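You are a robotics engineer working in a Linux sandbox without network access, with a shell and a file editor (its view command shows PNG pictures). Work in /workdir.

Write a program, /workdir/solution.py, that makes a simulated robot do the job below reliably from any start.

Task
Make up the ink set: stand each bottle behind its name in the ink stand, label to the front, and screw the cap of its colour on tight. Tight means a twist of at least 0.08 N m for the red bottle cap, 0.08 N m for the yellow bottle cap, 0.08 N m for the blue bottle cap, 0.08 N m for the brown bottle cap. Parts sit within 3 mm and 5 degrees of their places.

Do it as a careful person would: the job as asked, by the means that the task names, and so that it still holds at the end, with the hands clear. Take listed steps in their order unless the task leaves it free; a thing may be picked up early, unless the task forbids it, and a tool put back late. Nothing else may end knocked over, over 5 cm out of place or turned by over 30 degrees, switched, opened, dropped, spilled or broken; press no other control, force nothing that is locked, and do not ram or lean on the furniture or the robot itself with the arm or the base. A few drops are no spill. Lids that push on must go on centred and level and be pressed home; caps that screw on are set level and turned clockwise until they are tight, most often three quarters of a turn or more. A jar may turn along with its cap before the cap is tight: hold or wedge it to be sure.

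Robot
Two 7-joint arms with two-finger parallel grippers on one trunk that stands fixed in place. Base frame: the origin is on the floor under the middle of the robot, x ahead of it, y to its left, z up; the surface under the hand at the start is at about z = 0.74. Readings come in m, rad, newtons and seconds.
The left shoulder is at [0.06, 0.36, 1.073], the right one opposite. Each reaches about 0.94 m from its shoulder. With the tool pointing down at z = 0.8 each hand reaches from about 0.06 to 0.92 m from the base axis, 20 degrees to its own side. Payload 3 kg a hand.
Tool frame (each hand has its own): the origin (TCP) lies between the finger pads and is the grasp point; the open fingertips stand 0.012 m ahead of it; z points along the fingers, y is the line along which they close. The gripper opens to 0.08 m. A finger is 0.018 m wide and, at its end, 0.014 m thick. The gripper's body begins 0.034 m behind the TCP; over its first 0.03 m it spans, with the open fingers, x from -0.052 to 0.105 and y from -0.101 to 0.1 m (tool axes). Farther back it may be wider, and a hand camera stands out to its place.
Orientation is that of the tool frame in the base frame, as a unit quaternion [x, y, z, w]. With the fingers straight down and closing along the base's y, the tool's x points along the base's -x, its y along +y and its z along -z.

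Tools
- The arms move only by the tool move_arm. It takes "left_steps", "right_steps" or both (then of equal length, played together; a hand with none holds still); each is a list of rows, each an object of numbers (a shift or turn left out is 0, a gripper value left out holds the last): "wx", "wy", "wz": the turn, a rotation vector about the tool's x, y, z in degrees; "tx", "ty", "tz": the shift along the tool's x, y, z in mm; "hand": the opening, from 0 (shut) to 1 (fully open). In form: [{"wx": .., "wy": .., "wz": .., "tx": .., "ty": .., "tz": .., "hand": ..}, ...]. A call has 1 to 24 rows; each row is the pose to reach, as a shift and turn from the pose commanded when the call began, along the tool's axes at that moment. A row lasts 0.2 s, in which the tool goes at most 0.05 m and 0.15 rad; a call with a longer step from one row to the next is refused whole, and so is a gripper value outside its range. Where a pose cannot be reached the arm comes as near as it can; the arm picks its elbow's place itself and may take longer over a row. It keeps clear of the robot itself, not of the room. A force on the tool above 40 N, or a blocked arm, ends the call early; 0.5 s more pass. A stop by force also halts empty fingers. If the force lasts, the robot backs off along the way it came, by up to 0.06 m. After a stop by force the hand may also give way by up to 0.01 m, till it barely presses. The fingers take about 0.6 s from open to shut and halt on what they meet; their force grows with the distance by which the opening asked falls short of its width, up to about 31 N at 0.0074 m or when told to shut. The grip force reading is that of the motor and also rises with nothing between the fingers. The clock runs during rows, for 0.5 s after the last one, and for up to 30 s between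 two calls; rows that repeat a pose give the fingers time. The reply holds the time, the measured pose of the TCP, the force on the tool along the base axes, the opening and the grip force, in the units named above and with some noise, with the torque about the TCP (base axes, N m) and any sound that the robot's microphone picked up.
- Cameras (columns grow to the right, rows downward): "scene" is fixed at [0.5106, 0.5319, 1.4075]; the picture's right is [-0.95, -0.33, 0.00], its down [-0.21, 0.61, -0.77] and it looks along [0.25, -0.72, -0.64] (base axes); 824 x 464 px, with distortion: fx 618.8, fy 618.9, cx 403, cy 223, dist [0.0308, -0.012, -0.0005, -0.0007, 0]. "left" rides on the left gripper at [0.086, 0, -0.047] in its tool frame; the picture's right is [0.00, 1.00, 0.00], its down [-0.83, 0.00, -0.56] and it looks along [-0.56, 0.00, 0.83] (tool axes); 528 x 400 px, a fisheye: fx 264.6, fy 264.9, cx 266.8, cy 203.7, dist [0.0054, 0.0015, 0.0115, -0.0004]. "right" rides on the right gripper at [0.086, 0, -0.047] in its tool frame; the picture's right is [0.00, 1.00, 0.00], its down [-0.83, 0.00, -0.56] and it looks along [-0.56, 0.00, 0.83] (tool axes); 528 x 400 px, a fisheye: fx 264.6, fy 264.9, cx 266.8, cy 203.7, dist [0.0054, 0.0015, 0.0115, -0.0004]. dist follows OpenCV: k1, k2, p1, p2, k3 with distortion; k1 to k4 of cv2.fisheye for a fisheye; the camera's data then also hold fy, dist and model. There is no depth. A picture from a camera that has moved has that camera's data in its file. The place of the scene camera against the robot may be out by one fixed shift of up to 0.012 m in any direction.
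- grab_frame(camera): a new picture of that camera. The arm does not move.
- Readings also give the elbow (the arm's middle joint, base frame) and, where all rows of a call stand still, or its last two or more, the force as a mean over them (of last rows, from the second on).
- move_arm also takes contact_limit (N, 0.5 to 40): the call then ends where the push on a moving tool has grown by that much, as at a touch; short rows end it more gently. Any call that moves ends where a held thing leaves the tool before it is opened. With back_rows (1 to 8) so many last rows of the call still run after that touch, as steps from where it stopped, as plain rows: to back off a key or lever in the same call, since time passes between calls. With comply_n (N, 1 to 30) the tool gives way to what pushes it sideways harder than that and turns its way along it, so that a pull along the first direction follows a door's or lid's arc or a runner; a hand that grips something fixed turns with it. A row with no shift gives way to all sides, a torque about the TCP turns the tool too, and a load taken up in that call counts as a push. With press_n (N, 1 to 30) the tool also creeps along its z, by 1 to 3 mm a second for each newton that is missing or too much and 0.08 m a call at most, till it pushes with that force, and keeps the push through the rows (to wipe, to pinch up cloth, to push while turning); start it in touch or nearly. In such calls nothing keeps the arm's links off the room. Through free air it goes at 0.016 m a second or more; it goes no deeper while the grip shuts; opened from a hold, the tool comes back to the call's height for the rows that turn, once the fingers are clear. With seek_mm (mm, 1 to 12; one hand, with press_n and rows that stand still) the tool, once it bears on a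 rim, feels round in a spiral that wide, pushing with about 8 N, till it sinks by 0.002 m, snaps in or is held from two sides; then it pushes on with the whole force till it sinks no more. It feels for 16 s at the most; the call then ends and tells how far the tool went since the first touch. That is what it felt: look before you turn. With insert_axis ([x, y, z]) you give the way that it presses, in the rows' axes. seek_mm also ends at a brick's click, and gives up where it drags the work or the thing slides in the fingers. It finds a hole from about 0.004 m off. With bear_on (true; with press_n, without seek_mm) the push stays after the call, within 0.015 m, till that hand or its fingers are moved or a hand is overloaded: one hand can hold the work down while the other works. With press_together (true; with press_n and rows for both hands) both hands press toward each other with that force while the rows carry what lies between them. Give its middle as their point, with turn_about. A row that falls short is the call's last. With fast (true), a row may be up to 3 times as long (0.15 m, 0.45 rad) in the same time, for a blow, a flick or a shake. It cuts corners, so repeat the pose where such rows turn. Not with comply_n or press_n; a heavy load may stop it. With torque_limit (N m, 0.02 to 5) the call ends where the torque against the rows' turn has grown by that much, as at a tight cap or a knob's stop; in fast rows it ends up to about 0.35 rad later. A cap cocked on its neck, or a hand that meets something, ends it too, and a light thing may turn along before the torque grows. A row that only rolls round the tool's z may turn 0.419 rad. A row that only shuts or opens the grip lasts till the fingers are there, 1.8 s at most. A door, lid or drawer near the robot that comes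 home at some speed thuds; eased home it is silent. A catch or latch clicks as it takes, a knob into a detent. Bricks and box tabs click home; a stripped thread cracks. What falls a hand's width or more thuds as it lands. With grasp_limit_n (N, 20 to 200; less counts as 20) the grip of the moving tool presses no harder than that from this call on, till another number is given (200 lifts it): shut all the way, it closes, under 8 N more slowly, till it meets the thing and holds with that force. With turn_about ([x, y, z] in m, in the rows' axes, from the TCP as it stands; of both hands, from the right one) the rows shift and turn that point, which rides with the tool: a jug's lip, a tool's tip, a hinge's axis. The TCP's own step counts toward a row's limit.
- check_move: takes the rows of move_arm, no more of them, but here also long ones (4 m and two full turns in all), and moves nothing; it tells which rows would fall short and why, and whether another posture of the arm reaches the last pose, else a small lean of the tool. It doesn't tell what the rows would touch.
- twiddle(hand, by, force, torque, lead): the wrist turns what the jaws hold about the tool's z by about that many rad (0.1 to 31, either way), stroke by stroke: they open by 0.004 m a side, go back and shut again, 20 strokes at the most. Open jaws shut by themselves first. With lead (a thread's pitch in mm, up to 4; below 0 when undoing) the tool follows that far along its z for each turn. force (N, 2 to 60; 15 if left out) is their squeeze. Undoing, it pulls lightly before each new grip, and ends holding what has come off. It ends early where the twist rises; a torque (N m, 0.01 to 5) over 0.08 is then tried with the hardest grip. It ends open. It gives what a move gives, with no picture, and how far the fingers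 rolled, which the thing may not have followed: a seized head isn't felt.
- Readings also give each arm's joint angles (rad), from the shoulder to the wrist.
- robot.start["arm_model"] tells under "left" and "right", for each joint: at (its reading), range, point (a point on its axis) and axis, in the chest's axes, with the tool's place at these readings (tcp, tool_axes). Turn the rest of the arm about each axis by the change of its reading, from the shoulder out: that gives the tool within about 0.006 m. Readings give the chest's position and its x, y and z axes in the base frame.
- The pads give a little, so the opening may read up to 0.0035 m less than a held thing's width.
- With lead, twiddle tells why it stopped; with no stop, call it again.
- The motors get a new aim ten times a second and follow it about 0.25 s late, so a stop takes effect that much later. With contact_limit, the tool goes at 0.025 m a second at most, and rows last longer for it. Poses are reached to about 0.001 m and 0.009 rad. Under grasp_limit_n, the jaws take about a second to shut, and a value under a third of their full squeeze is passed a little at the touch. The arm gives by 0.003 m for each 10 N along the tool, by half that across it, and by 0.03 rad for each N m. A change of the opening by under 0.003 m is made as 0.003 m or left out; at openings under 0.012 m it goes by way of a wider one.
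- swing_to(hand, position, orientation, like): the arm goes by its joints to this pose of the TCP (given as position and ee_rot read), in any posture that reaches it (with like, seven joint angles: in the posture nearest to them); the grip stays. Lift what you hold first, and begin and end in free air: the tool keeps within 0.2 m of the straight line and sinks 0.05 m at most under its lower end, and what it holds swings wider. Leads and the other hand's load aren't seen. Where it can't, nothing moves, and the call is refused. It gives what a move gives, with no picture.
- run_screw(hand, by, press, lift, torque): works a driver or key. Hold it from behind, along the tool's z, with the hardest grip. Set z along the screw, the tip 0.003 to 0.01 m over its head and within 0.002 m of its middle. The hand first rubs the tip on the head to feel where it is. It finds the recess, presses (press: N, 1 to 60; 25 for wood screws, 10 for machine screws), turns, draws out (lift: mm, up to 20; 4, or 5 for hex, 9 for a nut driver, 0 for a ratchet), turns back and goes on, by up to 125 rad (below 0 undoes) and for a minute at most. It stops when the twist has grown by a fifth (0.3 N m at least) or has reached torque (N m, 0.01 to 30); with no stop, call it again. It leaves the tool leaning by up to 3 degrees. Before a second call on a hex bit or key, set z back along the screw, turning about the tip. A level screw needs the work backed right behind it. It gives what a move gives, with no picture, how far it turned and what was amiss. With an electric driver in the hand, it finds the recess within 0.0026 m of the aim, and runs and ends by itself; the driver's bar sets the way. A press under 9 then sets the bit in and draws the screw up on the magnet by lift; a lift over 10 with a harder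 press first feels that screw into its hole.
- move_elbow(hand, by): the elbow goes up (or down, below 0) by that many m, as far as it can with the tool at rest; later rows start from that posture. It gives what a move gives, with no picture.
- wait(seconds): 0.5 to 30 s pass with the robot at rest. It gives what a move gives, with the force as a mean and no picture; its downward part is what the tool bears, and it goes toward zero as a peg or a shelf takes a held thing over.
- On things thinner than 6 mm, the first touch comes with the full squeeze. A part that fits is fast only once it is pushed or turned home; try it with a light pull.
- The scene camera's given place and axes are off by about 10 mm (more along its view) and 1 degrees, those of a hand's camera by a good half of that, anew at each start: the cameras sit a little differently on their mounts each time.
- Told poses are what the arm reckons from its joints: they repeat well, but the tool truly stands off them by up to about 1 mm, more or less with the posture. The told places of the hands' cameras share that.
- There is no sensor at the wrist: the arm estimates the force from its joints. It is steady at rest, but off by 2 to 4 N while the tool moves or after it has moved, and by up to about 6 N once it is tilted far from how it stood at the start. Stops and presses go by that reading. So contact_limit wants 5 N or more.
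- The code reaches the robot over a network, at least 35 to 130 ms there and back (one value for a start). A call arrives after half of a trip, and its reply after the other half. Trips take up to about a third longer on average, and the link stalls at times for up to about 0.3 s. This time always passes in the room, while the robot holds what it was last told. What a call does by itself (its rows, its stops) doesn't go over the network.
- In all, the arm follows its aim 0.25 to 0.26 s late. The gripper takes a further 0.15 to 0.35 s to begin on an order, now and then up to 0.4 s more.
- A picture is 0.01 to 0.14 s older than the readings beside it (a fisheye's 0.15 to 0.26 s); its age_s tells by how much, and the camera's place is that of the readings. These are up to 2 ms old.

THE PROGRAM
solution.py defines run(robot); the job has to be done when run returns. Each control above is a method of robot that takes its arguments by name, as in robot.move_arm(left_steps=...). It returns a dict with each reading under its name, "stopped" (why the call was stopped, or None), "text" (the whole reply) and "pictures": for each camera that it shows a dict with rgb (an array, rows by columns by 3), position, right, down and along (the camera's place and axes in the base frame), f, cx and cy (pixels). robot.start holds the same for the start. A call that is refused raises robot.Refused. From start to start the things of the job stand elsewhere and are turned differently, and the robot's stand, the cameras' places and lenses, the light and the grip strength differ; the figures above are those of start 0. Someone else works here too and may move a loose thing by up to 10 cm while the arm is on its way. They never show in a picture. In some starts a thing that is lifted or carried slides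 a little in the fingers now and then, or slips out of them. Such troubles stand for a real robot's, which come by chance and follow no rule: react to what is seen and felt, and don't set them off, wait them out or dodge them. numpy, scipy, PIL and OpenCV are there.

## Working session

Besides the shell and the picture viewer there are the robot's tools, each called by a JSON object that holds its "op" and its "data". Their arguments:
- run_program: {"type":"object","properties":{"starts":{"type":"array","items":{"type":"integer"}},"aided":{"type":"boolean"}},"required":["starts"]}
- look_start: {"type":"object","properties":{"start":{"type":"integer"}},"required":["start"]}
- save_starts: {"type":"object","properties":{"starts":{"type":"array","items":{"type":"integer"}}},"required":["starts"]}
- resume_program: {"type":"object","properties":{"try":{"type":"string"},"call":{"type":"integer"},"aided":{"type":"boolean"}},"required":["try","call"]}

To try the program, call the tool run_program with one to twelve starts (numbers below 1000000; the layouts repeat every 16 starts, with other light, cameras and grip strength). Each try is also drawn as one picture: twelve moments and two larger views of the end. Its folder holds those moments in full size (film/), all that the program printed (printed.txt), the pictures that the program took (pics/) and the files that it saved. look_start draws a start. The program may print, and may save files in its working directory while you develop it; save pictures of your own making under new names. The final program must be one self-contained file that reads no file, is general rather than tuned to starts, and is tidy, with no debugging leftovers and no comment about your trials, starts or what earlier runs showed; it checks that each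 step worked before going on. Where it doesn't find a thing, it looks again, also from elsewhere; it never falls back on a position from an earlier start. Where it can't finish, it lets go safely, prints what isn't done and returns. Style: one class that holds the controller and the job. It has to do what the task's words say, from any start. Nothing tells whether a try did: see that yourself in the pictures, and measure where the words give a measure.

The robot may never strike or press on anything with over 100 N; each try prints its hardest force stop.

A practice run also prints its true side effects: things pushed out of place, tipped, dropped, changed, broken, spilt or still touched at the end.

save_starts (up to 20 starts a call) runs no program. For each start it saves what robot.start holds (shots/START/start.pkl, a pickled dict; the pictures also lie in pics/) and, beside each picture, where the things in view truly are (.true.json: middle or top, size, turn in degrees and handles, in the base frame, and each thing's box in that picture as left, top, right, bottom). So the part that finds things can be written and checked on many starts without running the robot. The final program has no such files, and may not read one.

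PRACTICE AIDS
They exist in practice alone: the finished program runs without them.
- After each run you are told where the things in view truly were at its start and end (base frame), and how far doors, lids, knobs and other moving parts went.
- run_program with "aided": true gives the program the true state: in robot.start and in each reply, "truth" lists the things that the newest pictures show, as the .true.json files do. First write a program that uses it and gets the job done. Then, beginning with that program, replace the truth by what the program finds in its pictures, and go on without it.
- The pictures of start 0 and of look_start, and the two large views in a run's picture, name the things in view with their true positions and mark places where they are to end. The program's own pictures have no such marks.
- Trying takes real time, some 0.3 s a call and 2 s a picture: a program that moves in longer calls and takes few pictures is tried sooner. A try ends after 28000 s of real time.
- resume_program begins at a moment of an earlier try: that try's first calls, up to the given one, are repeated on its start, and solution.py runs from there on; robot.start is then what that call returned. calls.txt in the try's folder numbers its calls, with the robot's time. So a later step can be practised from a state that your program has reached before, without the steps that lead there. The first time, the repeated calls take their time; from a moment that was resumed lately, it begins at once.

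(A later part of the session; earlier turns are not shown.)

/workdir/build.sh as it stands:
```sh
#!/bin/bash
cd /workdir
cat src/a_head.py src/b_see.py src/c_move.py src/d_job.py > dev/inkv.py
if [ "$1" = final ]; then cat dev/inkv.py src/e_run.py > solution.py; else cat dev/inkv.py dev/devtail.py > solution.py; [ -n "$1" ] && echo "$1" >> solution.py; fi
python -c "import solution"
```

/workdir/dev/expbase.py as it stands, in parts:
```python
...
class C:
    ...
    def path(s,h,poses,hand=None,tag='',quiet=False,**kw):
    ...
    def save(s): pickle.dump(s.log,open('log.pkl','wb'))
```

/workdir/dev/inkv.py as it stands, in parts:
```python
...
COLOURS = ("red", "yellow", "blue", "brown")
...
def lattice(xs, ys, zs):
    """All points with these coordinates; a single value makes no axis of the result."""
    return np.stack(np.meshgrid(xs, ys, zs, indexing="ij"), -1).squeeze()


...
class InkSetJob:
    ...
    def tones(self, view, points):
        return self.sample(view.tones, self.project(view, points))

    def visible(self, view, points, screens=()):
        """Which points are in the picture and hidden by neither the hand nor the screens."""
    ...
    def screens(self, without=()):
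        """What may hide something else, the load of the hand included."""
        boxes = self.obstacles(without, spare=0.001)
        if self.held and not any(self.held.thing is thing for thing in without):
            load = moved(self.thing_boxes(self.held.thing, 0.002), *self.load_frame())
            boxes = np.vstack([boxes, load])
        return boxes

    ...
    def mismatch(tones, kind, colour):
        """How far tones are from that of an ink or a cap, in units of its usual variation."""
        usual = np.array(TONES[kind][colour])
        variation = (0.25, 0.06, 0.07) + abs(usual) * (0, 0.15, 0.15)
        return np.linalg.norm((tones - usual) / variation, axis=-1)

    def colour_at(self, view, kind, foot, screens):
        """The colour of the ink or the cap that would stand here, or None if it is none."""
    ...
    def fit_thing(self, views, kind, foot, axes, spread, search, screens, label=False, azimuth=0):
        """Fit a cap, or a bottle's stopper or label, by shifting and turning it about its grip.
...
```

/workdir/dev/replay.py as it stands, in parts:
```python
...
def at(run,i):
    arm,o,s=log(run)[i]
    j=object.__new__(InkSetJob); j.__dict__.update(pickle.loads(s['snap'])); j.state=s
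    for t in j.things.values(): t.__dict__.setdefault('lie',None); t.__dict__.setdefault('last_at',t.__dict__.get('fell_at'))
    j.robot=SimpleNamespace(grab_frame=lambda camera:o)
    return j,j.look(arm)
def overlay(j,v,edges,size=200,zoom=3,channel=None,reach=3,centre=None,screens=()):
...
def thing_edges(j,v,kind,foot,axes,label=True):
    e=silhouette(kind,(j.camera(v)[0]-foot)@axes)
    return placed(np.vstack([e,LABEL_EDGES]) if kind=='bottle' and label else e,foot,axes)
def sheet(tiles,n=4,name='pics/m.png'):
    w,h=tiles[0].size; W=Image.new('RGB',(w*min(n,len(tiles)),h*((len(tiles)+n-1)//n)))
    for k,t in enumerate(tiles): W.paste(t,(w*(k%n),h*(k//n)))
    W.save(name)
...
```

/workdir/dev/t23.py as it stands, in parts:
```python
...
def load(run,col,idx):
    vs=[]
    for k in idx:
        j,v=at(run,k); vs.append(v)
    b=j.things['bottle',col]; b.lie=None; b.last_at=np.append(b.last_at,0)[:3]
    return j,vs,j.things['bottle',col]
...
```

```bash
cd /workdir && sed -n 76,135p runs/038_start452/calls.txt | paste - - - ; ls runs/038_start452/pics | head -80 | tr '\n' ' '; sed -n 60,200p dev/devtail.py
```

```text
76 137.2 s move_arm	77 138.2 s move_arm	78 139.7 s move_arm
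79 139.7 s grab_frame	80 141.1 s move_arm	81 144.0 s move_arm
82 144.1 s grab_frame	83 146.4 s move_arm	84 146.5 s grab_frame
85 148.5 s move_arm	86 150.1 s move_arm	87 150.2 s grab_frame
88 151.4 s move_arm	89 152.7 s move_arm	90 153.8 s move_arm
91 155.2 s move_arm	92 155.2 s grab_frame	93 157.1 s move_arm
94 157.1 s grab_frame	95 161.0 s move_arm	96 161.0 s grab_frame
97 164.4 s move_arm	98 167.8 s move_arm	99 167.8 s grab_frame
100 171.7 s move_arm	101 171.7 s grab_frame	102 184.6 s move_arm
103 188.0 s move_arm	104 188.0 s grab_frame	105 191.8 s move_arm
106 191.9 s grab_frame	107 195.2 s move_arm	108 198.6 s move_arm
109 198.6 s grab_frame	110 202.4 s move_arm	111 202.5 s grab_frame
112 215.6 s move_arm	113 218.5 s move_arm	114 218.6 s grab_frame
115 222.4 s move_arm	116 222.4 s grab_frame	117 225.9 s move_arm
118 229.2 s move_arm	119 229.2 s grab_frame	120 233.1 s move_arm
121 233.1 s grab_frame	122 246.3 s move_arm	123 249.6 s move_arm
124 249.7 s grab_frame	125 252.0 s move_arm	126 252.0 s grab_frame
127 254.7 s move_arm	128 254.7 s grab_frame	129 257.0 s move_arm
130 257.0 s grab_frame	131 260.4 s move_arm	132 260.5 s grab_frame
133 262.8 s move_arm	134 262.8 s grab_frame	135 267.4 s move_arm
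000_left.json 000_left.png 000_right.json 000_right.png 000_scene.json 000_scene.png 007_left.json 007_left.png 012_right.json 012_right.png 019_right.json 019_right.png 022_right.json 022_right.png 026_right.json 026_right.png 030_right.json 030_right.png 038_left.json 038_left.png 041_left.json 041_left.png 045_left.json 045_left.png 049_left.json 049_left.png 055_left.json 055_left.png 057_left.json 057_left.png 060_left.json 060_left.png 062_left.json 062_left.png 065_left.json 065_left.png 067_left.json 067_left.png 070_left.json 070_left.png 074_left.json 074_left.png 076_left.json 076_left.png 080_left.json 080_left.png 082_left.json 082_left.png 086_left.json 086_left.png 089_left.json 089_left.png 099_left.json 099_left.png 103_left.json 103_left.png 105_left.json 105_left.png 108_left.json 108_left.png 114_left.json 114_left.png 116_left.json 116_left.png 119_left.json 119_left.png 122_left.json 122_left.png 125_left.json 125_left.png 129_left.json 129_left.png 131_left.json 131_left.png 135_left.json 135_left.png 137_left.json 137_left.png 141_left.json 141_left.png         if not ok or np.linalg.norm(f - self.held.foot) > 0.0015 or Rotation.from_matrix(self.held.axes @ R.T).magnitude() > 0.04:
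            A = self.tool(view.arm)[1]
            self.say('SLID' if ok else 'LOAD NOT SEEN', _f(view), A @ (self.held.foot - f) * 1000, Rotation.from_matrix(A @ self.held.axes @ R.T @ A.T).as_rotvec(degrees=True))
        return ok
    def true_in_hand(self, thing, arm):
        name = thing.colour if thing.kind == 'cap' else dict(red='madder', yellow='weld', blue='woad', brown='walnut')[thing.colour]
        T = [t for t in self.log[-1][1].get('truth', []) if t['name'].startswith(name)]
        p, R = self.tool(arm)
        return ((np.array(T[0]['centre']) - p) @ R, T[0]['tilt']) if T else None
    def take_measure(self, arm, thing):
        r = super().take_measure(arm, thing); self.gripped = self.true_in_hand(thing, arm); return r
    def still_held(self):
        h = self.held
        if h and not self.holds(h.arm, h.thing): self.say('DROPPED' if self.opening(h.arm) < 0.008 else 'HANGING', _f(h.thing), _f(self.pose[h.arm]), self.opening(h.arm))
        return super().still_held()
    def refit_stand(self, view):
        s = self.stand_for[view.arm]; r = super().refit_stand(view); self.say('stand', _f(view), (self.stand - s + (0, 0, r, 0)) * [1000, 1000, 1000, 1] if s is not self.stand else 'NO FIT'); return r
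    def route(self, arm, goal):
        w = super().route(arm, goal)
        if w is None: self.say('NO ROUTE', arm, _f(self.pose[arm]), _f(goal))
        return w
    def measure(self, view, thing, *a, **k):
        r = super().measure(view, thing, *a, **k)
        if not self.quiet: self.say('measure', _f(view), _f(thing), _f(r))
        return r
    quiet = False
    def measure_best(self, view, thing, *a, **k):
        self.quiet = True; r = super().measure_best(view, thing, *a, **k); self.quiet = False
        self.say('measure_best', _f(view), _f(thing), _f(r)); return r
    def stroke(self, *a):
        r = super().stroke(*a); self.twists = getattr(self, 'twists', []) + [r and round(r, 2)]; return r
    def tighten0(self, *a):
        self.twists = []; r = InkSetJob.tighten(self, *a); self.say('TWISTS', self.twists); return r
    def line_up(self, plan, *a, **k):
        r = super().line_up(plan, *a, **k)
        if r is not None and 'truth' in self.robot.start:
            T = {t['name']: t for t in self.robot.grab_frame(camera=plan.arm)['truth']}
            self.T = {**getattr(self, 'T', {}), **T}
            st = [t for n, t in self.T.items() if n.startswith('ink stand')]
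            me = [t for n, t in T.items() if n.startswith(plan.thing.colour if plan.thing.kind == 'cap' else dict(red='madder', yellow='weld', blue='woad', brown='walnut')[plan.thing.colour])]
            if st and me:
                c = np.array(st[0]['centre'])[:2] + (0, self.slots[plan.thing.colour] * POCKET_PITCH)
                self.say('TRUE OFFSET', _f(plan.thing), plan.arm, _f(r), (np.array(me[0]['centre'])[:2] - c) * 1000, me[0]['yaw'], me[0]['tilt'], 'z', me[0]['centre'][2])
            else: self.say('TRUE ?', list(T))
        return r
def _trace(name):
    base = getattr(InkSetJob, name)
    def method(self, *a, **k):
        self.depth += 1; t = time.process_time()
        try: r = base(self, *a, **k)
        finally: self.depth -= 1
        self.say(name.upper(), *[_f(v) for v in a if not hasattr(v, 'pick')], '=', _f(r) if name not in ('calibrate', 'find_stand') else (self.stand * [1000, 1000, 1000, 1], self.mount[a[0]] * 1000 if a else ''), f"cpu {time.process_time()-t:.1f}" if name in ('plan', 'plan_righting', 'locate_fallen') else '')
        return r
    setattr(Dev, name, method)
for _n in ['plan', 'pick', 'lower', 'check_bottle', 'plan_strokes', 'cap_lift', 'screw', 'calibrate', 'find_stand', 'release', 'look_from', 'locate_fallen', 'plan_righting', 'turn_over', 'recover']: _trace(_n)
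Dev.tighten = Dev.tighten0
INJECT = {}
class Dropper:
    """opens the fingers at a random row of a carry"""
    def __init__(self, robot):
        self.robot = robot; self.start = robot.start; self.Refused = robot.Refused; self.held = None; self.count = {'cap': 0, 'bottle': 0}
        self.rng = np.random.default_rng(int(abs(robot.start['left_position'][0] * 1e4 + robot.start['right_position'][1] * 1e7)) + INJECT.get('seed', 0))
    def __getattr__(self, n): return getattr(self.robot, n)
    def move_arm(self, **k):
        job = self.job
        if job.held is not self.held:
            self.held = job.held; self.left = None
            if job.held and hasattr(job.held, 'gripped') and self.count[job.held.thing.kind] < INJECT.get(job.held.thing.kind, 0) and job.held.thing.tries == 1:
                self.left = self.rng.uniform(*INJECT.get('rows', (0, 1)))
        rows = job.held and k.get(job.held.arm + '_steps')
        if rows and self.left is not None and 'hand' not in rows[0] and job.carrying:
            if True:
                key = job.held.arm + '_steps'; th = job.held.thing
                n = int(self.left * job.carrying) - job.done
                job.done += len(rows)
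                if n < len(rows):
                    self.left = None; self.count[th.kind] += 1; n = max(n - 1, 0)
                    k[key] = rows[:n] + [dict(r, hand=0.6) for r in rows[n:n + 4]]
                    self.robot.move_arm(**k); self.robot.wait(seconds=1.5)
                    o = dict(self.robot.move_arm(**{key: [{'hand': 0}]})); o['stopped'] = 'injected drop'
                    if 'truth' in self.start:
                        name = th.colour if th.kind == 'cap' else dict(red='madder', yellow='weld', blue='woad', brown='walnut')[th.colour]
                        T = [t for c in ('scene', job.held.arm) for t in self.robot.grab_frame(camera=c)['truth'] if t['name'].startswith(name)]
                        job.say('INJECTED', th.colour, th.kind, 'hand', job.off_stand(np.array(o[job.held.arm + '_position'])) * 1000, [(job.off_stand(np.array(t['centre'])) * 1000, t['tilt'], t['yaw']) for t in T[:1]])
                    return o
        return self.robot.move_arm(**k)
_move = Dev.move
def _carry(self, arm, *goals, **kw):
    self.carrying = len(between([self.pose[arm], *goals], kw.get('step', .035), 8)) + 2 if self.held and kw.get('step') == 0.02 else 0; self.done = 0
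    return _move(self, arm, *goals, **kw)
Dev.move = _carry
_advance = Dev.advance
def _adv(self):
    if INJECT.get('nocaps') and not self.pending('bottle', 'loose'): return False
    return _advance(self)
Dev.advance = _adv
_locate = Dev.locate_fallen
def _loc(self, views, bottle, near):
    name = dict(red='madder', yellow='weld', blue='woad', brown='walnut')[bottle.colour]
    T = [t for v in views for t in self.log[v.index][1].get('truth', []) if t['name'].startswith(name)]
    self.say('TRUE LIE', bottle.colour, [v.index for v in views], [(t['centre'], t['tilt'], t['yaw']) for t in T[:1]])
    r = _locate(self, views, bottle, near)
    if r: self.say('centre', _f(r[0] + 0.035 * r[1][:, 2]))
    return r
Dev.locate_fallen = _loc
def run(robot):
    import sys, io, contextlib
    if INJECT: robot = Dropper(robot)
    job = Dev(robot)
    if INJECT: robot.job = job
    buffer = io.StringIO()
    try:
        with contextlib.redirect_stdout(buffer):
            try: job.run()
            except Exception: print(traceback.format_exc())
    finally:
        text = buffer.getvalue(); open('trace.txt', 'w').write(text)
        pickle.dump(job.log, open('log.pkl', 'wb'))
        print({w: text.count(w) for w in ['SLID ', 'TRUE SLIDE', 'DROPPED', 'NO ROUTE', 'NOT SEEN', 'PICK = False', 'LOOK_FROM', 'LOWER', 'TURN_OVER']}, text.strip().split('\n')[-1][:300])
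```

```bash
cd /workdir && python - <<'E'
import json,glob
from PIL import Image, ImageDraw
fs=['103','105','108','114','116','119','122','125','129']
W=Image.new('RGB',(528*3,400*3))
for i,f in enumerate(fs):
    p=f'runs/038_start452/pics/{f}_left'
    im=Image.open(p+'.png').convert('RGB'); j=json.load(open(p+'.json'))
    ImageDraw.Draw(im).text((5,5),f+' '+str([round(x,3) for x in j['position']]),fill=(255,255,0))
    W.paste(im,(528*(i%3),400*(i//3))); print(f,j['position'],j['along'])
W.save('/tmp/m452.png')
E
```

```text
103 [0.5141, 0.3584, 0.9052] [0.6636, -0.0711, -0.7447]
105 [0.5132, 0.359, 0.8703] [0.6633, -0.0716, -0.7449]
108 [0.513, 0.3587, 0.8436] [0.671, -0.0746, -0.7376]
114 [0.5144, 0.3556, 0.9892] [0.6677, -0.0689, -0.7413]
116 [0.5204, 0.3481, 0.9576] [0.5601, -0.0157, -0.8282]
119 [0.604, 0.26, 0.9566] [0.0114, 0.5634, -0.8261]
122 [0.608, 0.4319, 0.9569] [-0.0155, -0.5655, -0.8246]
125 [0.6914, 0.3438, 0.9564] [-0.5637, 0.0147, -0.8259]
129 [0.4713, 0.4315, 0.9571] [0.5544, 0.0951, -0.8268]
```

View /tmp/m452.png

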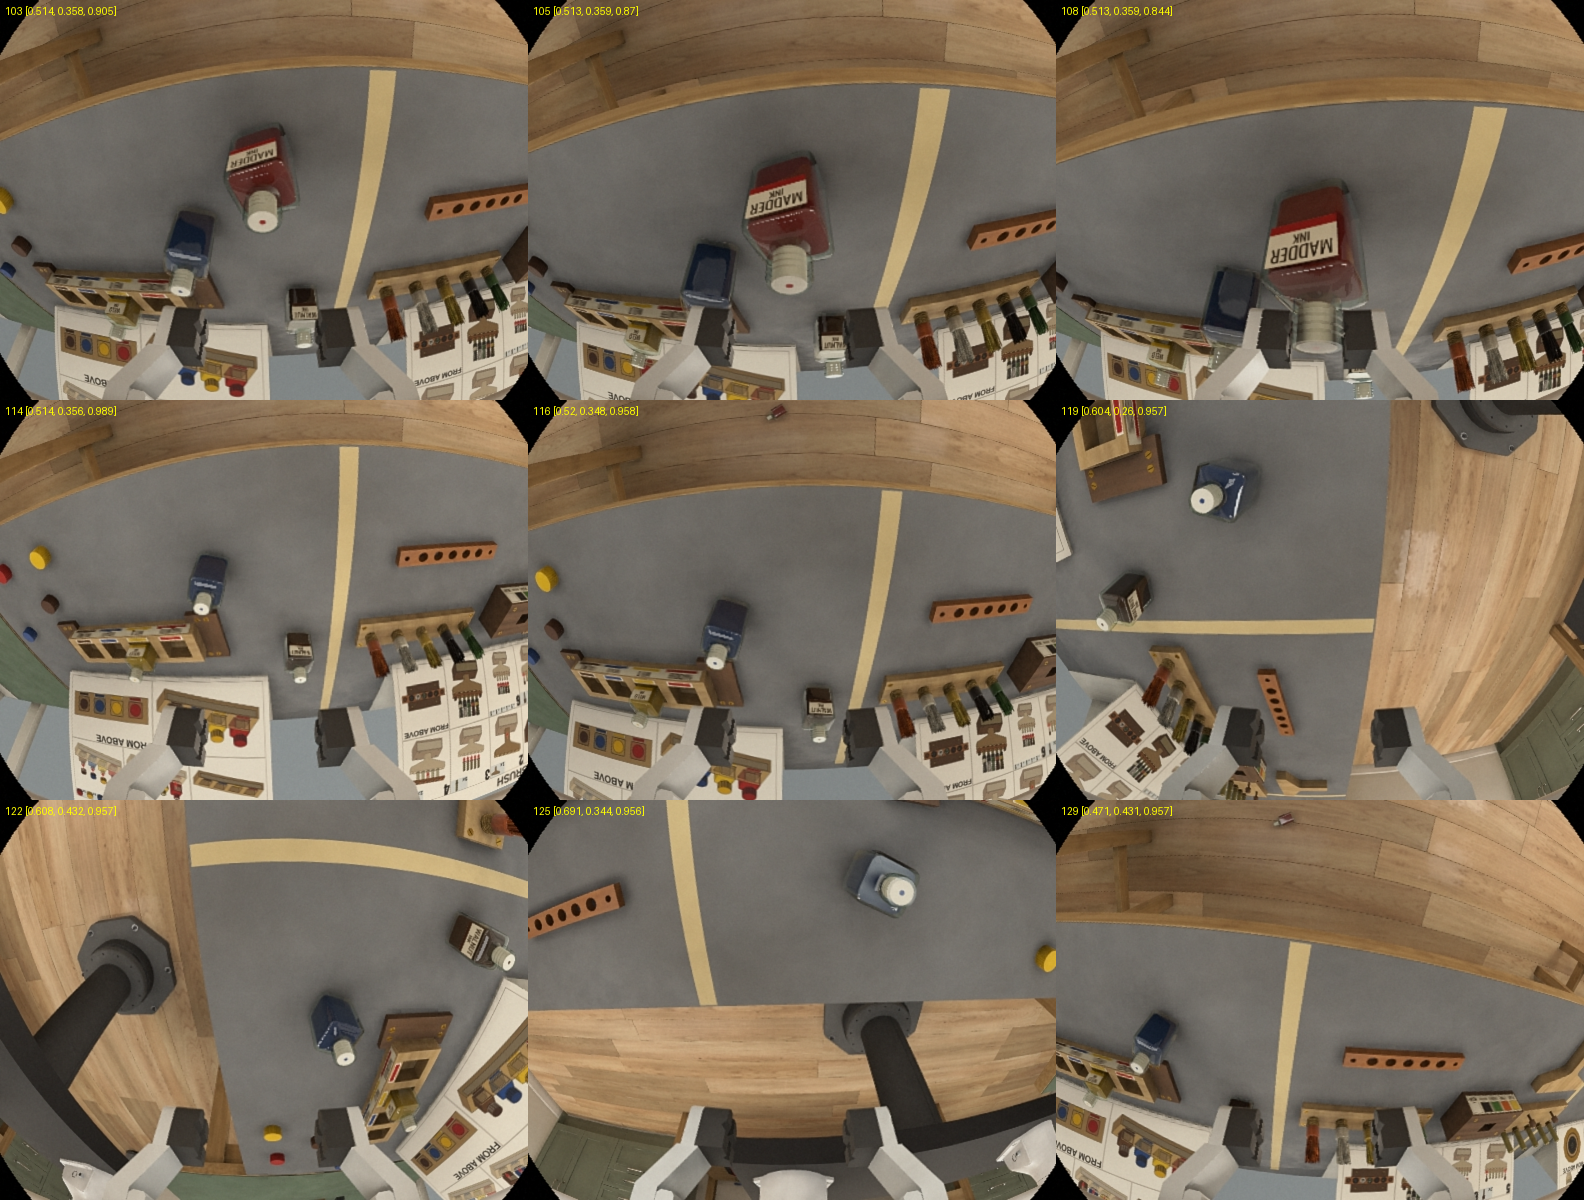

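```bash
cd /workdir && cp solution.py final_v28.py && ./build.sh && cat dev/replay.py | head -60
```

```text
import sys,pickle,numpy as np; sys.path.insert(0,'dev')
from inkv import *
from PIL import Image, ImageDraw
np.set_printoptions(precision=2,suppress=True,linewidth=200)
_cache={}
def log(run):
    if run not in _cache: _cache.clear(); _cache[run]=pickle.load(open(f'runs/{run}/log.pkl','rb'))
    return _cache[run]
def at(run,i):
    arm,o,s=log(run)[i]
    j=object.__new__(InkSetJob); j.__dict__.update(pickle.loads(s['snap'])); j.state=s
    for t in j.things.values(): t.__dict__.setdefault('lie',None); t.__dict__.setdefault('last_at',t.__dict__.get('fell_at'))
    j.robot=SimpleNamespace(grab_frame=lambda camera:o)
    return j,j.look(arm)
def overlay(j,v,edges,size=200,zoom=3,channel=None,reach=3,centre=None,screens=()):
    px=j.project(v,edges[:,0]); c=(px.mean(0) if centre is None else centre).astype(int); o=c-size//2
    im=Image.fromarray(v.rgb.astype(np.uint8)).crop((*o,*(o+size))).resize((size*zoom,)*2,Image.BICUBIC); d=ImageDraw.Draw(im)
    e,n,g=j.find_edges(v,edges,reach,channel); vis=j.visible(v,edges[:,0],screens)
    for p,q,gg,ok in zip(px,e,g,vis):
        p=(p-o+.5)*zoom; q=(q-o+.5)*zoom
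        d.ellipse([*(p-1.2),*(p+1.2)],fill=(0,255,0) if ok else (0,0,255))
        if ok and gg>3.5: d.ellipse([*(q-1),*(q+1)],fill=(255,0,255))
    return im.rotate(180)
def thing_edges(j,v,kind,foot,axes,label=True):
    e=silhouette(kind,(j.camera(v)[0]-foot)@axes)
    return placed(np.vstack([e,LABEL_EDGES]) if kind=='bottle' and label else e,foot,axes)
def sheet(tiles,n=4,name='pics/m.png'):
    w,h=tiles[0].size; W=Image.new('RGB',(w*min(n,len(tiles)),h*((len(tiles)+n-1)//n)))
    for k,t in enumerate(tiles): W.paste(t,(w*(k%n),h*(k//n)))
    W.save(name)
NAME=dict(red='madder', yellow='weld', blue='woad', brown='walnut')
def true_of(run,i,th):
    T=[x for x in log(run)[i][1].get('truth',[]) if x['name'].startswith(th.colour if th.kind=='cap' else NAME[th.colour])]
    return T[0] if T else None
def recal(run,arm):
    i0=[i for i,e in enumerate(log(run)) if e[0]==arm and i>=2][:4]
    vs=[];pads=[]
    for i in i0:
        j,v=at(run,i); vs.append(v)
        pad = placed(PAD_EDGES, (0, j.opening(arm) / 2, 0), np.eye(3))
        pads.append(placed(np.vstack([pad, pad * (1, -1, 1)]), *j.tool(arm)))
    j.fit_mount(vs,pads); return j.mount[arm]
```

{"op": "run_program", "data": {"starts": [452]}}

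```text
start 452: the program ran to its end; ended at 890 s after 506 calls; force stops 0; side effects: none; picture: runs/039_start452/film.png
truly, at the start (base frame, m): madder ink bottle middle [0.605, 0.35, 0.775], turned -76.0 degrees; weld ink bottle middle [0.616, 0.178, 0.775], turned -154.0 degrees; woad ink bottle middle [0.67, 0.283, 0.775], turned 68.0 degrees; walnut ink bottle middle [0.803, 0.372, 0.775], turned -100.0 degrees; red bottle cap middle [0.62, -0.06, 0.748], turned -63.0 degrees; yellow bottle cap middle [0.612, 0.05, 0.748], turned -112.0 degrees; blue bottle cap middle [0.755, -0.116, 0.748], turned -41.0 degrees; brown bottle cap middle [0.691, 0.008, 0.748], turned -58.0 degrees; ink stand middle [0.78, 0.13, 0.754], turned -90.0 degrees; mould divider middle [0.74, -0.465, 0.75], turned -87.0 degrees
truly, at the end (base frame, m): madder ink bottle middle [0.78, 0.209, 0.783], turned -92.0 degrees; weld ink bottle middle [0.78, 0.157, 0.783], turned -92.0 degrees; woad ink bottle middle [0.78, 0.105, 0.783], turned -92.0 degrees; walnut ink bottle middle [0.78, 0.053, 0.783], turned -92.0 degrees; red bottle cap middle [0.78, 0.209, 0.813], turned -28.0 degrees; yellow bottle cap middle [0.78, 0.157, 0.813], turned -104.0 degrees; blue bottle cap middle [0.78, 0.105, 0.813], turned -43.0 degrees; brown bottle cap middle [0.78, 0.053, 0.813], turned -76.0 degrees; grooved cheek middle [0.61, -0.535, 0.75], turned -90.0 degrees; grooved cheek middle [0.658, -0.535, 0.75], turned 90.0 degrees; brush yoke middle [0.67, 0.57, 0.745], turned -87.0 degrees; mould divider middle [0.74, -0.465, 0.75], turned -87.0 degrees; mould divider middle [0.74, -0.512, 0.75], turned -92.0 degrees; mould divider middle [0.74, -0.559, 0.75],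 turned -88.0 degrees; pine brush head middle [0.8, 0.478, 0.786], turned -90.0 degrees; hemp brush head middle [0.8, 0.519, 0.786], turned -90.0 degrees
{'SLID ': 4, 'TRUE SLIDE': 0, 'DROPPED': 0, 'NO ROUTE': 0, 'NOT SEEN': 0, 'PICK = False': 2, 'LOOK_FROM': 14, 'LOWER': 10, 'TURN_OVER': 0} The ink set is made up.
```

```bash
cd /workdir && sed -n 1,90p runs/039_start452/trace.txt | cut -c1-210; paste <(sed -n 76,100p runs/038_start452/calls.txt) <(sed -n 76,100p runs/039_start452/calls.txt)
```

```text
  22.7  FIND_STAND = (array([784., 124., 768.,   0.]), '') 
  47.2  CALIBRATE right = (array([779.8, 130.4, 768. ,   0.1]), array([  1.3,  -2. ,  -1.2,   7. ,  -7.5, -11.5])) 
  68.5  CALIBRATE left = (array([779.2, 129.6, 768. ,  -0.1]), array([ 2.1, -4.1,  4.7,  2.5,  4.5,  3.1])) 
  68.5  NOTE view0 red bottle None -> [604.8 348.6 740. ] None
  68.5  NOTE view0 yellow bottle None -> [615.4 177.9 740. ] None
  68.5  NOTE view0 blue bottle None -> [669.4 281.9 740. ] None
  68.5  NOTE view0 red cap None -> [618.2 -59.9 740. ] None
  68.5  NOTE view0 yellow cap None -> [611.1  49.7 740. ] None
  68.5  NOTE view0 brown cap None -> [688.9   7.6 740. ] None
  68.5  NOTE view1 blue cap None -> [ 754.7 -116.9  740. ] None
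  68.5  RECOVER red bottle = None 
  68.5  RECOVER yellow bottle = None 
  68.5  RECOVER blue bottle = None 
  73.3   NOTE view10 yellow bottle [616.1 178.2 740. ] -> [616.1 178.2 740. ] -63.7086
  73.3   NOTE view10 brown bottle None -> [800.9 371.1 740. ] None
  73.3  LOOK_FROM left [639.7 369.9 930.    1.    0.    0. ] = view10 
  77.2  LOOK_FROM left [604.8 349.4 865.   88.9   0.    0. ] = view11 
  81.1   NOTE view12 red bottle [604.4 349.  740. ] -> [604.6 349.2 740. ] 14.1293
  81.1  LOOK_FROM left [604.4 349.  865.   -1.2   0.    0. ] = view12 
  84.9  LOOK_FROM left [668.7 282.9 865.   82.8   0.    0. ] = view13 
  88.8  LOOK_FROM left [669.5 282.8 865.   -7.2   0.    0. ] = view14 
  92.7  LOOK_FROM left [669.7 282.7 865.  -97.2   0.    0. ] = view15 
  96.5   NOTE view16 blue bottle [669.8 282.7 740. ] -> [669.1 283.  740. ] 157.8554
  96.5  LOOK_FROM left [ 669.8  282.7  865.  -187.2    0.     0. ] = view16 
 105.7  LOOK_FROM left [800.9 371.1 865.   90.9   0.    0. ] = view17 
 109.6   NOTE view18 brown bottle [802.  371.6 740. ] -> [802.  371.6 740. ] -10.3075
 109.6  LOOK_FROM left [802.  371.6 865.    0.9   0.    0. ] = view18 
 109.6  PLAN (red bottle,yellow bottle,blue bottle,brown bottle) = plan(yellow bottle left home [615.7 178.3 808.5 -63.9   0.    0. ] -> [779.2 155.6 816.5  -0.1   0.    0. ]) cpu 0.2
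 116.9   measure view20 yellow bottle fit([615.8 177.9 740. ] h-64.1 tilt[0. 0.] n44 1.00)
 120.5   measure view21 yellow bottle fit([615.7 177.7 739.9] h-64.2 tilt[-0.  0.] n44 1.00)
 120.5  PICK = True 
 126.3  measure view22 yellow bottle fit([779.8 154.9 782.9] h-4.7 tilt[0.2 0. ] n44 1.00)
 126.3  measure view22 yellow bottle fit([780.1 154.8 782.7] h-5.0 tilt[0.1 0. ] n44 1.00)
 126.3  SLID view22 [ 0.3 -0.1 -1.7] [ 0.  -0.  -4.1]
 126.3  stand view22 [ 0.8  0.3 -0.7  0. ]
 134.4  LOWER [779.8 155.9 817.8   4.4  -0.2   0. ] = -0.0004 
 137.6  RELEASE placed 0.0370 = None 
 137.6   stand view23 [ 0.2  0.1 -0.8 -0.2]
 137.6   measure view23 yellow bottle fit([780.4 156.  747.4] h-0.4 tilt[0. 0.] n44 1.00)
 137.6  CHECK_BOTTLE view23 yellow bottle = None 
 137.6  RECOVER red bottle = None 
 137.6  RECOVER blue bottle = None 
 137.6  RECOVER brown bottle = None 
 137.6  PLAN (red bottle,blue bottle,brown bottle) = plan(red bottle left home [604.7 348.9 809.6  -5.9   8.    0. ] -> [780.5 208.  817.6 -20.3   8.    0. ]) cpu 0.1
 141.9   NOTE view24 blue bottle [669.5 281.7 740. ] -> None None
 144.3   measure view25 red bottle fit([604.3 349.3 739.9] h14.0 tilt[ 0. -0.] n44 1.00)
 147.9   measure view26 red bottle fit([604.8 349.4 739.4] h13.7 tilt[ 0. -0.] n44 1.00)
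 147.9  PICK = True 
 155.5  measure view27 red bottle fit([781.2 208.4 783.5] h-3.6 tilt[0.1 0. ] n44 1.00)
 155.5  measure view27 red bottle fit([781.  208.4 783.4] h-3.7 tilt[ 0.5 -0.1] n44 1.00)
 155.5  SLID view27 [ 0.1 -0.1  0.1] [ 0.   0.  -3.5]
 155.5  stand view27 [-0.4 -0.3 -0.4  0. ]
 161.2  LOWER [779.6 207.8 817.6 -16.4   8.2   0. ] = -0.0006 
 164.7  RELEASE placed 0.0370 = None 
 164.7   stand view28 [-0.2  0.1 -0.6 -0.1]
 164.7   measure view28 red bottle fit([780.1 207.9 747.3] h-1.5 tilt[ 0. -0.] n44 1.00)
 164.7  CHECK_BOTTLE view28 red bottle = None 
 167.3    NOTE view29 blue bottle None -> [669.9 282.5 740. ] None
 167.3   LOOK_FROM left [669.5 281.7 910.   -7.3   0.    0. ] = view29 
 167.3  RECOVER blue bottle = None 
 167.3  RECOVER brown bottle = None 
 171.2  LOOK_FROM left [669.9 282.5 865.   82.8   0.    0. ] = view30 
 175.0  LOOK_FROM left [669.5 282.3 865.   -7.3   0.    0. ] = view31 
 178.8  LOOK_FROM left [669.5 282.7 865.  -97.2   0.    0. ] = view32 
 182.7   NOTE view33 blue bottle [669.9 282.8 740. ] -> [669.1 283.  740. ] 157.9791
 182.7  LOOK_FROM left [ 669.9  282.8  865.  -187.2    0.     0. ] = view33 
 182.7  PLAN (blue bottle,brown bottle) = plan(brown bottle left home [802.  371.6 808.5 -10.3   0.    0. ] -> [779.2  51.8 816.5  -0.3   0.    0. ]) cpu 0.1
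 193.1   measure view35 brown bottle fit([802.1 371.9 739.9] h-10.3 tilt[ 0. -0.] n44 1.00)
 196.3   measure view36 brown bottle fit([802.6 371.6 739.5] h-10.5 tilt[-0.  0.] n44 1.00)
 196.3  PICK = True 
 206.7  measure view37 brown bottle fit([779.7  52.  783.1] h-0.4 tilt[ 0.1 -0.4] n44 1.00)
 206.7  measure view37 brown bottle fit([779.8  52.  783. ] h-0.4 tilt[ 0.1 -0.3] n44 1.00)
 206.7  stand view37 [ 0.4  0.2 -1.   0. ]
 212.5  LOWER [778.4  51.9 816.2   0.2  -0.1   0. ] = 0.0004 
 215.7  RELEASE placed 0.0370 = None 
 215.7   stand view38 [ 0.1  0.  -0.8 -0.1]
 215.7   measure view38 brown bottle fit([779.8  51.9 747.4] h-0.1 tilt[0. 0.] n44 1.00)
 215.7  CHECK_BOTTLE view38 brown bottle = None 
 215.7  RECOVER blue bottle = None 
 215.7  PLAN (blue bottle) = plan(blue bottle left spot [ 669.1  283.   808.5 -202.     0.     0. ] -> [681.  270.6 808.5  -0.3   0.    0. ]) cpu 0.3
 226.7   measure view40 blue bottle fit([669.5 283.1 739.9] h158.0 tilt[-0.  0.] n44 1.00)
 230.3   measure view41 blue bottle fit([669.3 283.2 739.4] h157.6 tilt[-0.  0.] n44 1.00)
 230.3  PICK = True 
 242.8  measure view42 blue bottle fit([680.9 270.9 755.9] h3.1 tilt[-0.1 -0.2] n44 1.00)
 242.8  measure view42 blue bottle fit([680.8 270.9 755.8] h3.2 tilt[ 0.1 -0.1] n44 1.00)
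 242.8  SLID view42 [-0.2 -0.2 -0.7] [-0.   0.   3.8]
 246.7  LOWER [681.2 270.4 809.7  -4.   -0.2   0. ] = -0.0013 
 250.1  RELEASE loose 0.0420 = None 
 250.1  RECOVER blue bottle = None 
 250.1  PLAN (blue bottle) = plan(blue bottle left home [681.4 270.5 810.4 -30.5  15.    0. ] -> [780.1 104.  818.4 -30.3  15.    0. ]) cpu 0.0
76 137.2 s move_arm	76 135.1 s move_arm
77 138.2 s move_arm	77 136.1 s move_arm
78 139.7 s move_arm	78 137.6 s move_arm
79 139.7 s grab_frame	79 137.6 s grab_frame
80 141.1 s move_arm	80 138.9 s move_arm
81 144.0 s move_arm	81 141.9 s move_arm
82 144.1 s grab_frame	82 141.9 s grab_frame
83 146.4 s move_arm	83 144.3 s move_arm
84 146.5 s grab_frame	84 144.3 s grab_frame
85 148.5 s move_arm	85 146.3 s move_arm
86 150.1 s move_arm	86 147.9 s move_arm
87 150.2 s grab_frame	87 148.0 s grab_frame
88 151.4 s move_arm	88 149.1 s move_arm
89 152.7 s move_arm	89 152.3 s move_arm
90 153.8 s move_arm	90 155.5 s move_arm
91 155.2 s move_arm	91 155.5 s grab_frame
92 155.2 s grab_frame	92 156.9 s move_arm
93 157.1 s move_arm	93 161.2 s move_arm
94 157.1 s grab_frame	94 162.0 s move_arm
95 161.0 s move_arm	95 163.1 s move_arm
96 161.0 s grab_frame	96 164.7 s move_arm
97 164.4 s move_arm	97 164.7 s grab_frame
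98 167.8 s move_arm	98 167.3 s move_arm
99 167.8 s grab_frame	99 167.3 s grab_frame
100 171.7 s move_arm	100 171.2 s move_arm
```

```bash
cd /workdir && grep -E "NOTE .* (bottle|cap) \[.*\] -> None" runs/03[3679]_*/trace.txt | sed 's/runs\///; s/\/trace.txt//' | cut -c1-130; ls -d runs/03[3679]_* | wc -l; du -sh runs; df -h /workdir | tail -1
```

```text
033_start345:  76.5   NOTE view10 brown bottle [727.6 183.  740. ] -> None None
033_start347:  74.9   NOTE view10 red bottle [691.2 358.7 740. ] -> None None
033_start350:  74.1  NOTE view2 yellow bottle [667.3 -14.1 740. ] -> None None
036_start369: 110.1   NOTE view16 brown bottle [711.5 108.6 740. ] -> None None
036_start371:  71.4  NOTE view2 yellow bottle [663.8  88.  740. ] -> None None
036_start377:  74.5   NOTE view10 brown bottle [730.3 187.2 740. ] -> None None
037_start379:  71.6  NOTE view5 brown bottle [725.8 249.  740. ] -> None None
037_start381:  88.2   NOTE view13 yellow bottle [549.6  35.  740. ] -> None None
037_start382:  71.0  NOTE view2 yellow bottle [665.7 -14.3 740. ] -> None None
037_start390:  88.6   NOTE view13 brown cap [489.   17.1 740. ] -> None None
037_start390: 107.7   NOTE view15 brown bottle [617.7 151.  740. ] -> None None
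039_start452: 141.9   NOTE view24 blue bottle [669.5 281.7 740. ] -> None None
37
16G	runs
/dev/vda        252G   18G   65G  22% /
```

```bash
cd /workdir && cat > /tmp/r1.py <<'E'
import sys; sys.path.insert(0,'dev')
from replay import *
j,v=at('039_start452',24)
th=j.things['bottle','blue']; sc=j.screens(without=[th])
print(j.colour_at(v,'bottle',th.foot,sc))
fit=j.fit_thing([v],'bottle',th.foot,np.eye(3),(0.003,0.003,0,0,0,0),0.004,sc); print(fit.foot,fit.count,fit.share)
sheet([overlay(j,v,thing_edges(j,v,'bottle',th.foot,np.eye(3),False),size=160,zoom=4,channel=(0.3,.35,.35),screens=sc)],name='/tmp/m.png')
E
python /tmp/r1.py
```

```text
None
[0.67 0.28 0.74] 36 1.0
```

View /tmp/m.png

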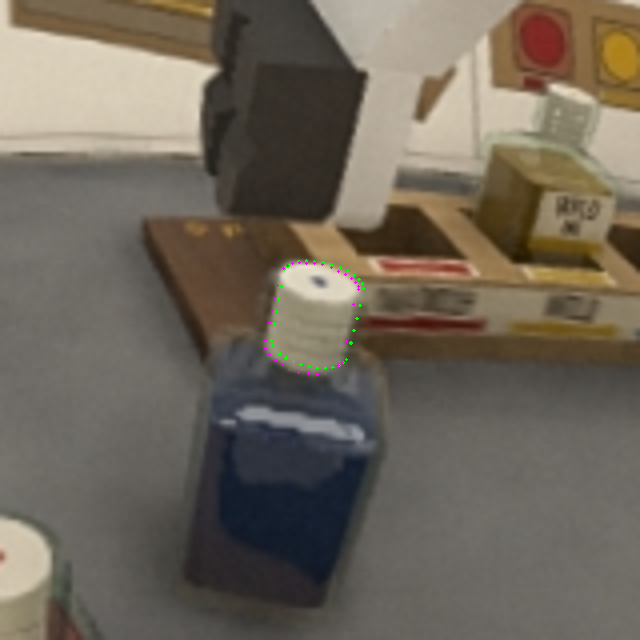

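```bash
cd /workdir && cat > /tmp/r2.py <<'E'
import sys; sys.path.insert(0,'dev')
from replay import *
import inkv
cases=[('033_start345',10,'brown'),('033_start347',10,'red'),('036_start369',16,'brown'),('036_start377',10,'brown'),('037_start381',13,'yellow'),('037_start390',15,'brown'),('039_start452',24,'blue')]
tiles=[]
for run,i,c in cases:
    try: j,v=at(run,i)
    except Exception as e: print(run,e); continue
    th=j.things['bottle',c]; sc=j.screens(without=[th])
    foot=th.foot
    across=np.linspace(-0.009,0.009,6)
    inside=foot+lattice(across,across,np.linspace(0.008,0.042,6))
    t=j.tones(v,inside[j.visible(v,inside,sc)]); n=len(t)
    t=t[np.argsort(t[:,0]-0.6*np.hypot(t[:,1],t[:,2]))[:n//3]].mean(0)
    fit=j.fit_thing([v],'bottle',th.foot,np.eye(3),(0.003,0.003,0,0,0,0),0.004,sc)
    print(run,i,c,n,t,np.array([j.mismatch(t,'bottle',k) for k in COLOURS]),(fit.foot-foot)*1000,fit.count,round(fit.share,2), j.grey)
    tiles.append(overlay(j,v,thing_edges(j,v,'bottle',th.foot,np.eye(3),False),size=160,zoom=2,channel=(0.3,.35,.35),screens=sc))
sheet(tiles,name='/tmp/m.png')
E
python /tmp/r2.py; for r in 033_start350 036_start371 037_start379 037_start382; do grep -E "NOTE" runs/$r/trace.txt | grep -E "yellow bottle|brown bottle" | head -6; echo; done
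```

```text
033_start345 10 brown 216 [-0.2   0.03  0.08] [4.63 4.48 4.3  3.77] [ 0.63  1.76 -0.  ] 36 1.0 {'right': array([87.06, 82.81, 81.66], dtype=float32), 'left': array([123.94, 119.8 , 117.3 ], dtype=float32)}
033_start347 10 red 216 [-0.07  0.01  0.02] [5.15 4.99 4.16 4.53] [1.02 0.31 0.  ] 2 0.06 {'right': array([126.69, 119.8 , 110.96], dtype=float32), 'left': array([151.42, 130.6 , 117.73], dtype=float32)}
036_start369 16 brown 216 [0.16 0.01 0.  ] [5.77 5.44 4.79 5.37] [ 0.03 -0.01  0.  ] 0 0.0 {'right': array([92.45, 93.41, 90.62], dtype=float32), 'left': array([120.2 , 117.87, 110.29], dtype=float32)}
036_start377 10 brown 216 [-0.24  0.04  0.12] [4.48 4.21 4.57 3.46] [-1.68 -2.1  -0.  ] 36 1.0 {'right': array([80.94, 74.48, 70.16], dtype=float32), 'left': array([92.4 , 89.88, 84.34], dtype=float32)}
037_start381 13 yellow 216 [-0.   -0.   -0.01] [5.43 5.24 4.17 4.9 ] [-0.01  0.01 -0.  ] 0 0.0 {'right': array([94.  , 92.74, 96.04], dtype=float32), 'left': array([118.28, 116.75, 117.93], dtype=float32)}
037_start390 15 brown 216 [-1.22  0.21  0.14] [3.23 4.68 5.83 1.31] [0.09 0.3  0.  ] 15 0.42 {'right': array([94.27, 89.71, 84.01], dtype=float32), 'left': array([92.88, 87.36, 83.88], dtype=float32)}
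039_start452 24 blue 216 [-1.1  -0.33 -0.4 ] [8.69 8.97 3.24 8.4 ] [-0.95  1.34 -0.  ] 36 1.0 {'right': array([105.06, 100.99,  94.93], dtype=float32), 'left': array([109.2, 105.9, 100. ], dtype=float32)}
  74.1  NOTE view0 yellow bottle None -> [665.8 -13.9 740. ] None
  74.1  NOTE view0 brown bottle None -> [751.2 158.9 740. ] None
  74.1  NOTE view2 yellow bottle [667.3 -14.1 740. ] -> None None
  74.1  NOTE view3 yellow bottle None -> [667.5 -14.8 740. ] 73.5519
  84.7   NOTE view11 brown bottle [751.8 160.  740. ] -> [752.1 159.5 740. ] -8.1634

  71.4  NOTE view0 yellow bottle None -> [663.8  88.  740. ] None
  71.4  NOTE view0 brown bottle None -> [791.1 208.2 740. ] None
  71.4  NOTE view2 yellow bottle [663.8  88.  740. ] -> None None
  71.4  NOTE view2 brown bottle [791.1 208.2 740. ] -> [791.5 209.2 740. ] 7.4108
  71.4  NOTE view3 yellow bottle None -> [664.   88.6 740. ] 88.2422

  71.6  NOTE view0 yellow bottle None -> [701.7 142.2 740. ] None
  71.6  NOTE view0 brown bottle None -> [725.3 250.9 740. ] None
  71.6  NOTE view5 brown bottle [725.8 249.  740. ] -> None None
  71.6  NOTE view7 brown bottle None -> [724.8 249.5 740. ] None
  81.5   NOTE view11 brown bottle [724.8 249.5 740. ] -> [724.8 249.5 740. ] -18.3879
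  93.2   NOTE view14 yellow bottle [700.7 142.1 740. ] -> [700.6 141.7 740. ] -168.3105

  71.0  NOTE view0 yellow bottle None -> [665.9 -14.3 740. ] None
  71.0  NOTE view0 brown bottle None -> [751. 159. 740.] None
  71.0  NOTE view2 yellow bottle [665.7 -14.3 740. ] -> None None
  71.0  NOTE view3 yellow bottle None -> [666.  -12.9 740. ] 73.2095
  77.4   NOTE view10 brown bottle [750.7 159.2 740. ] -> [777.8 104.2 740. ] None
  81.3   NOTE view11 brown bottle [777.8 104.2 740. ] -> [777.8 104.2 740. ] -10.0369
```

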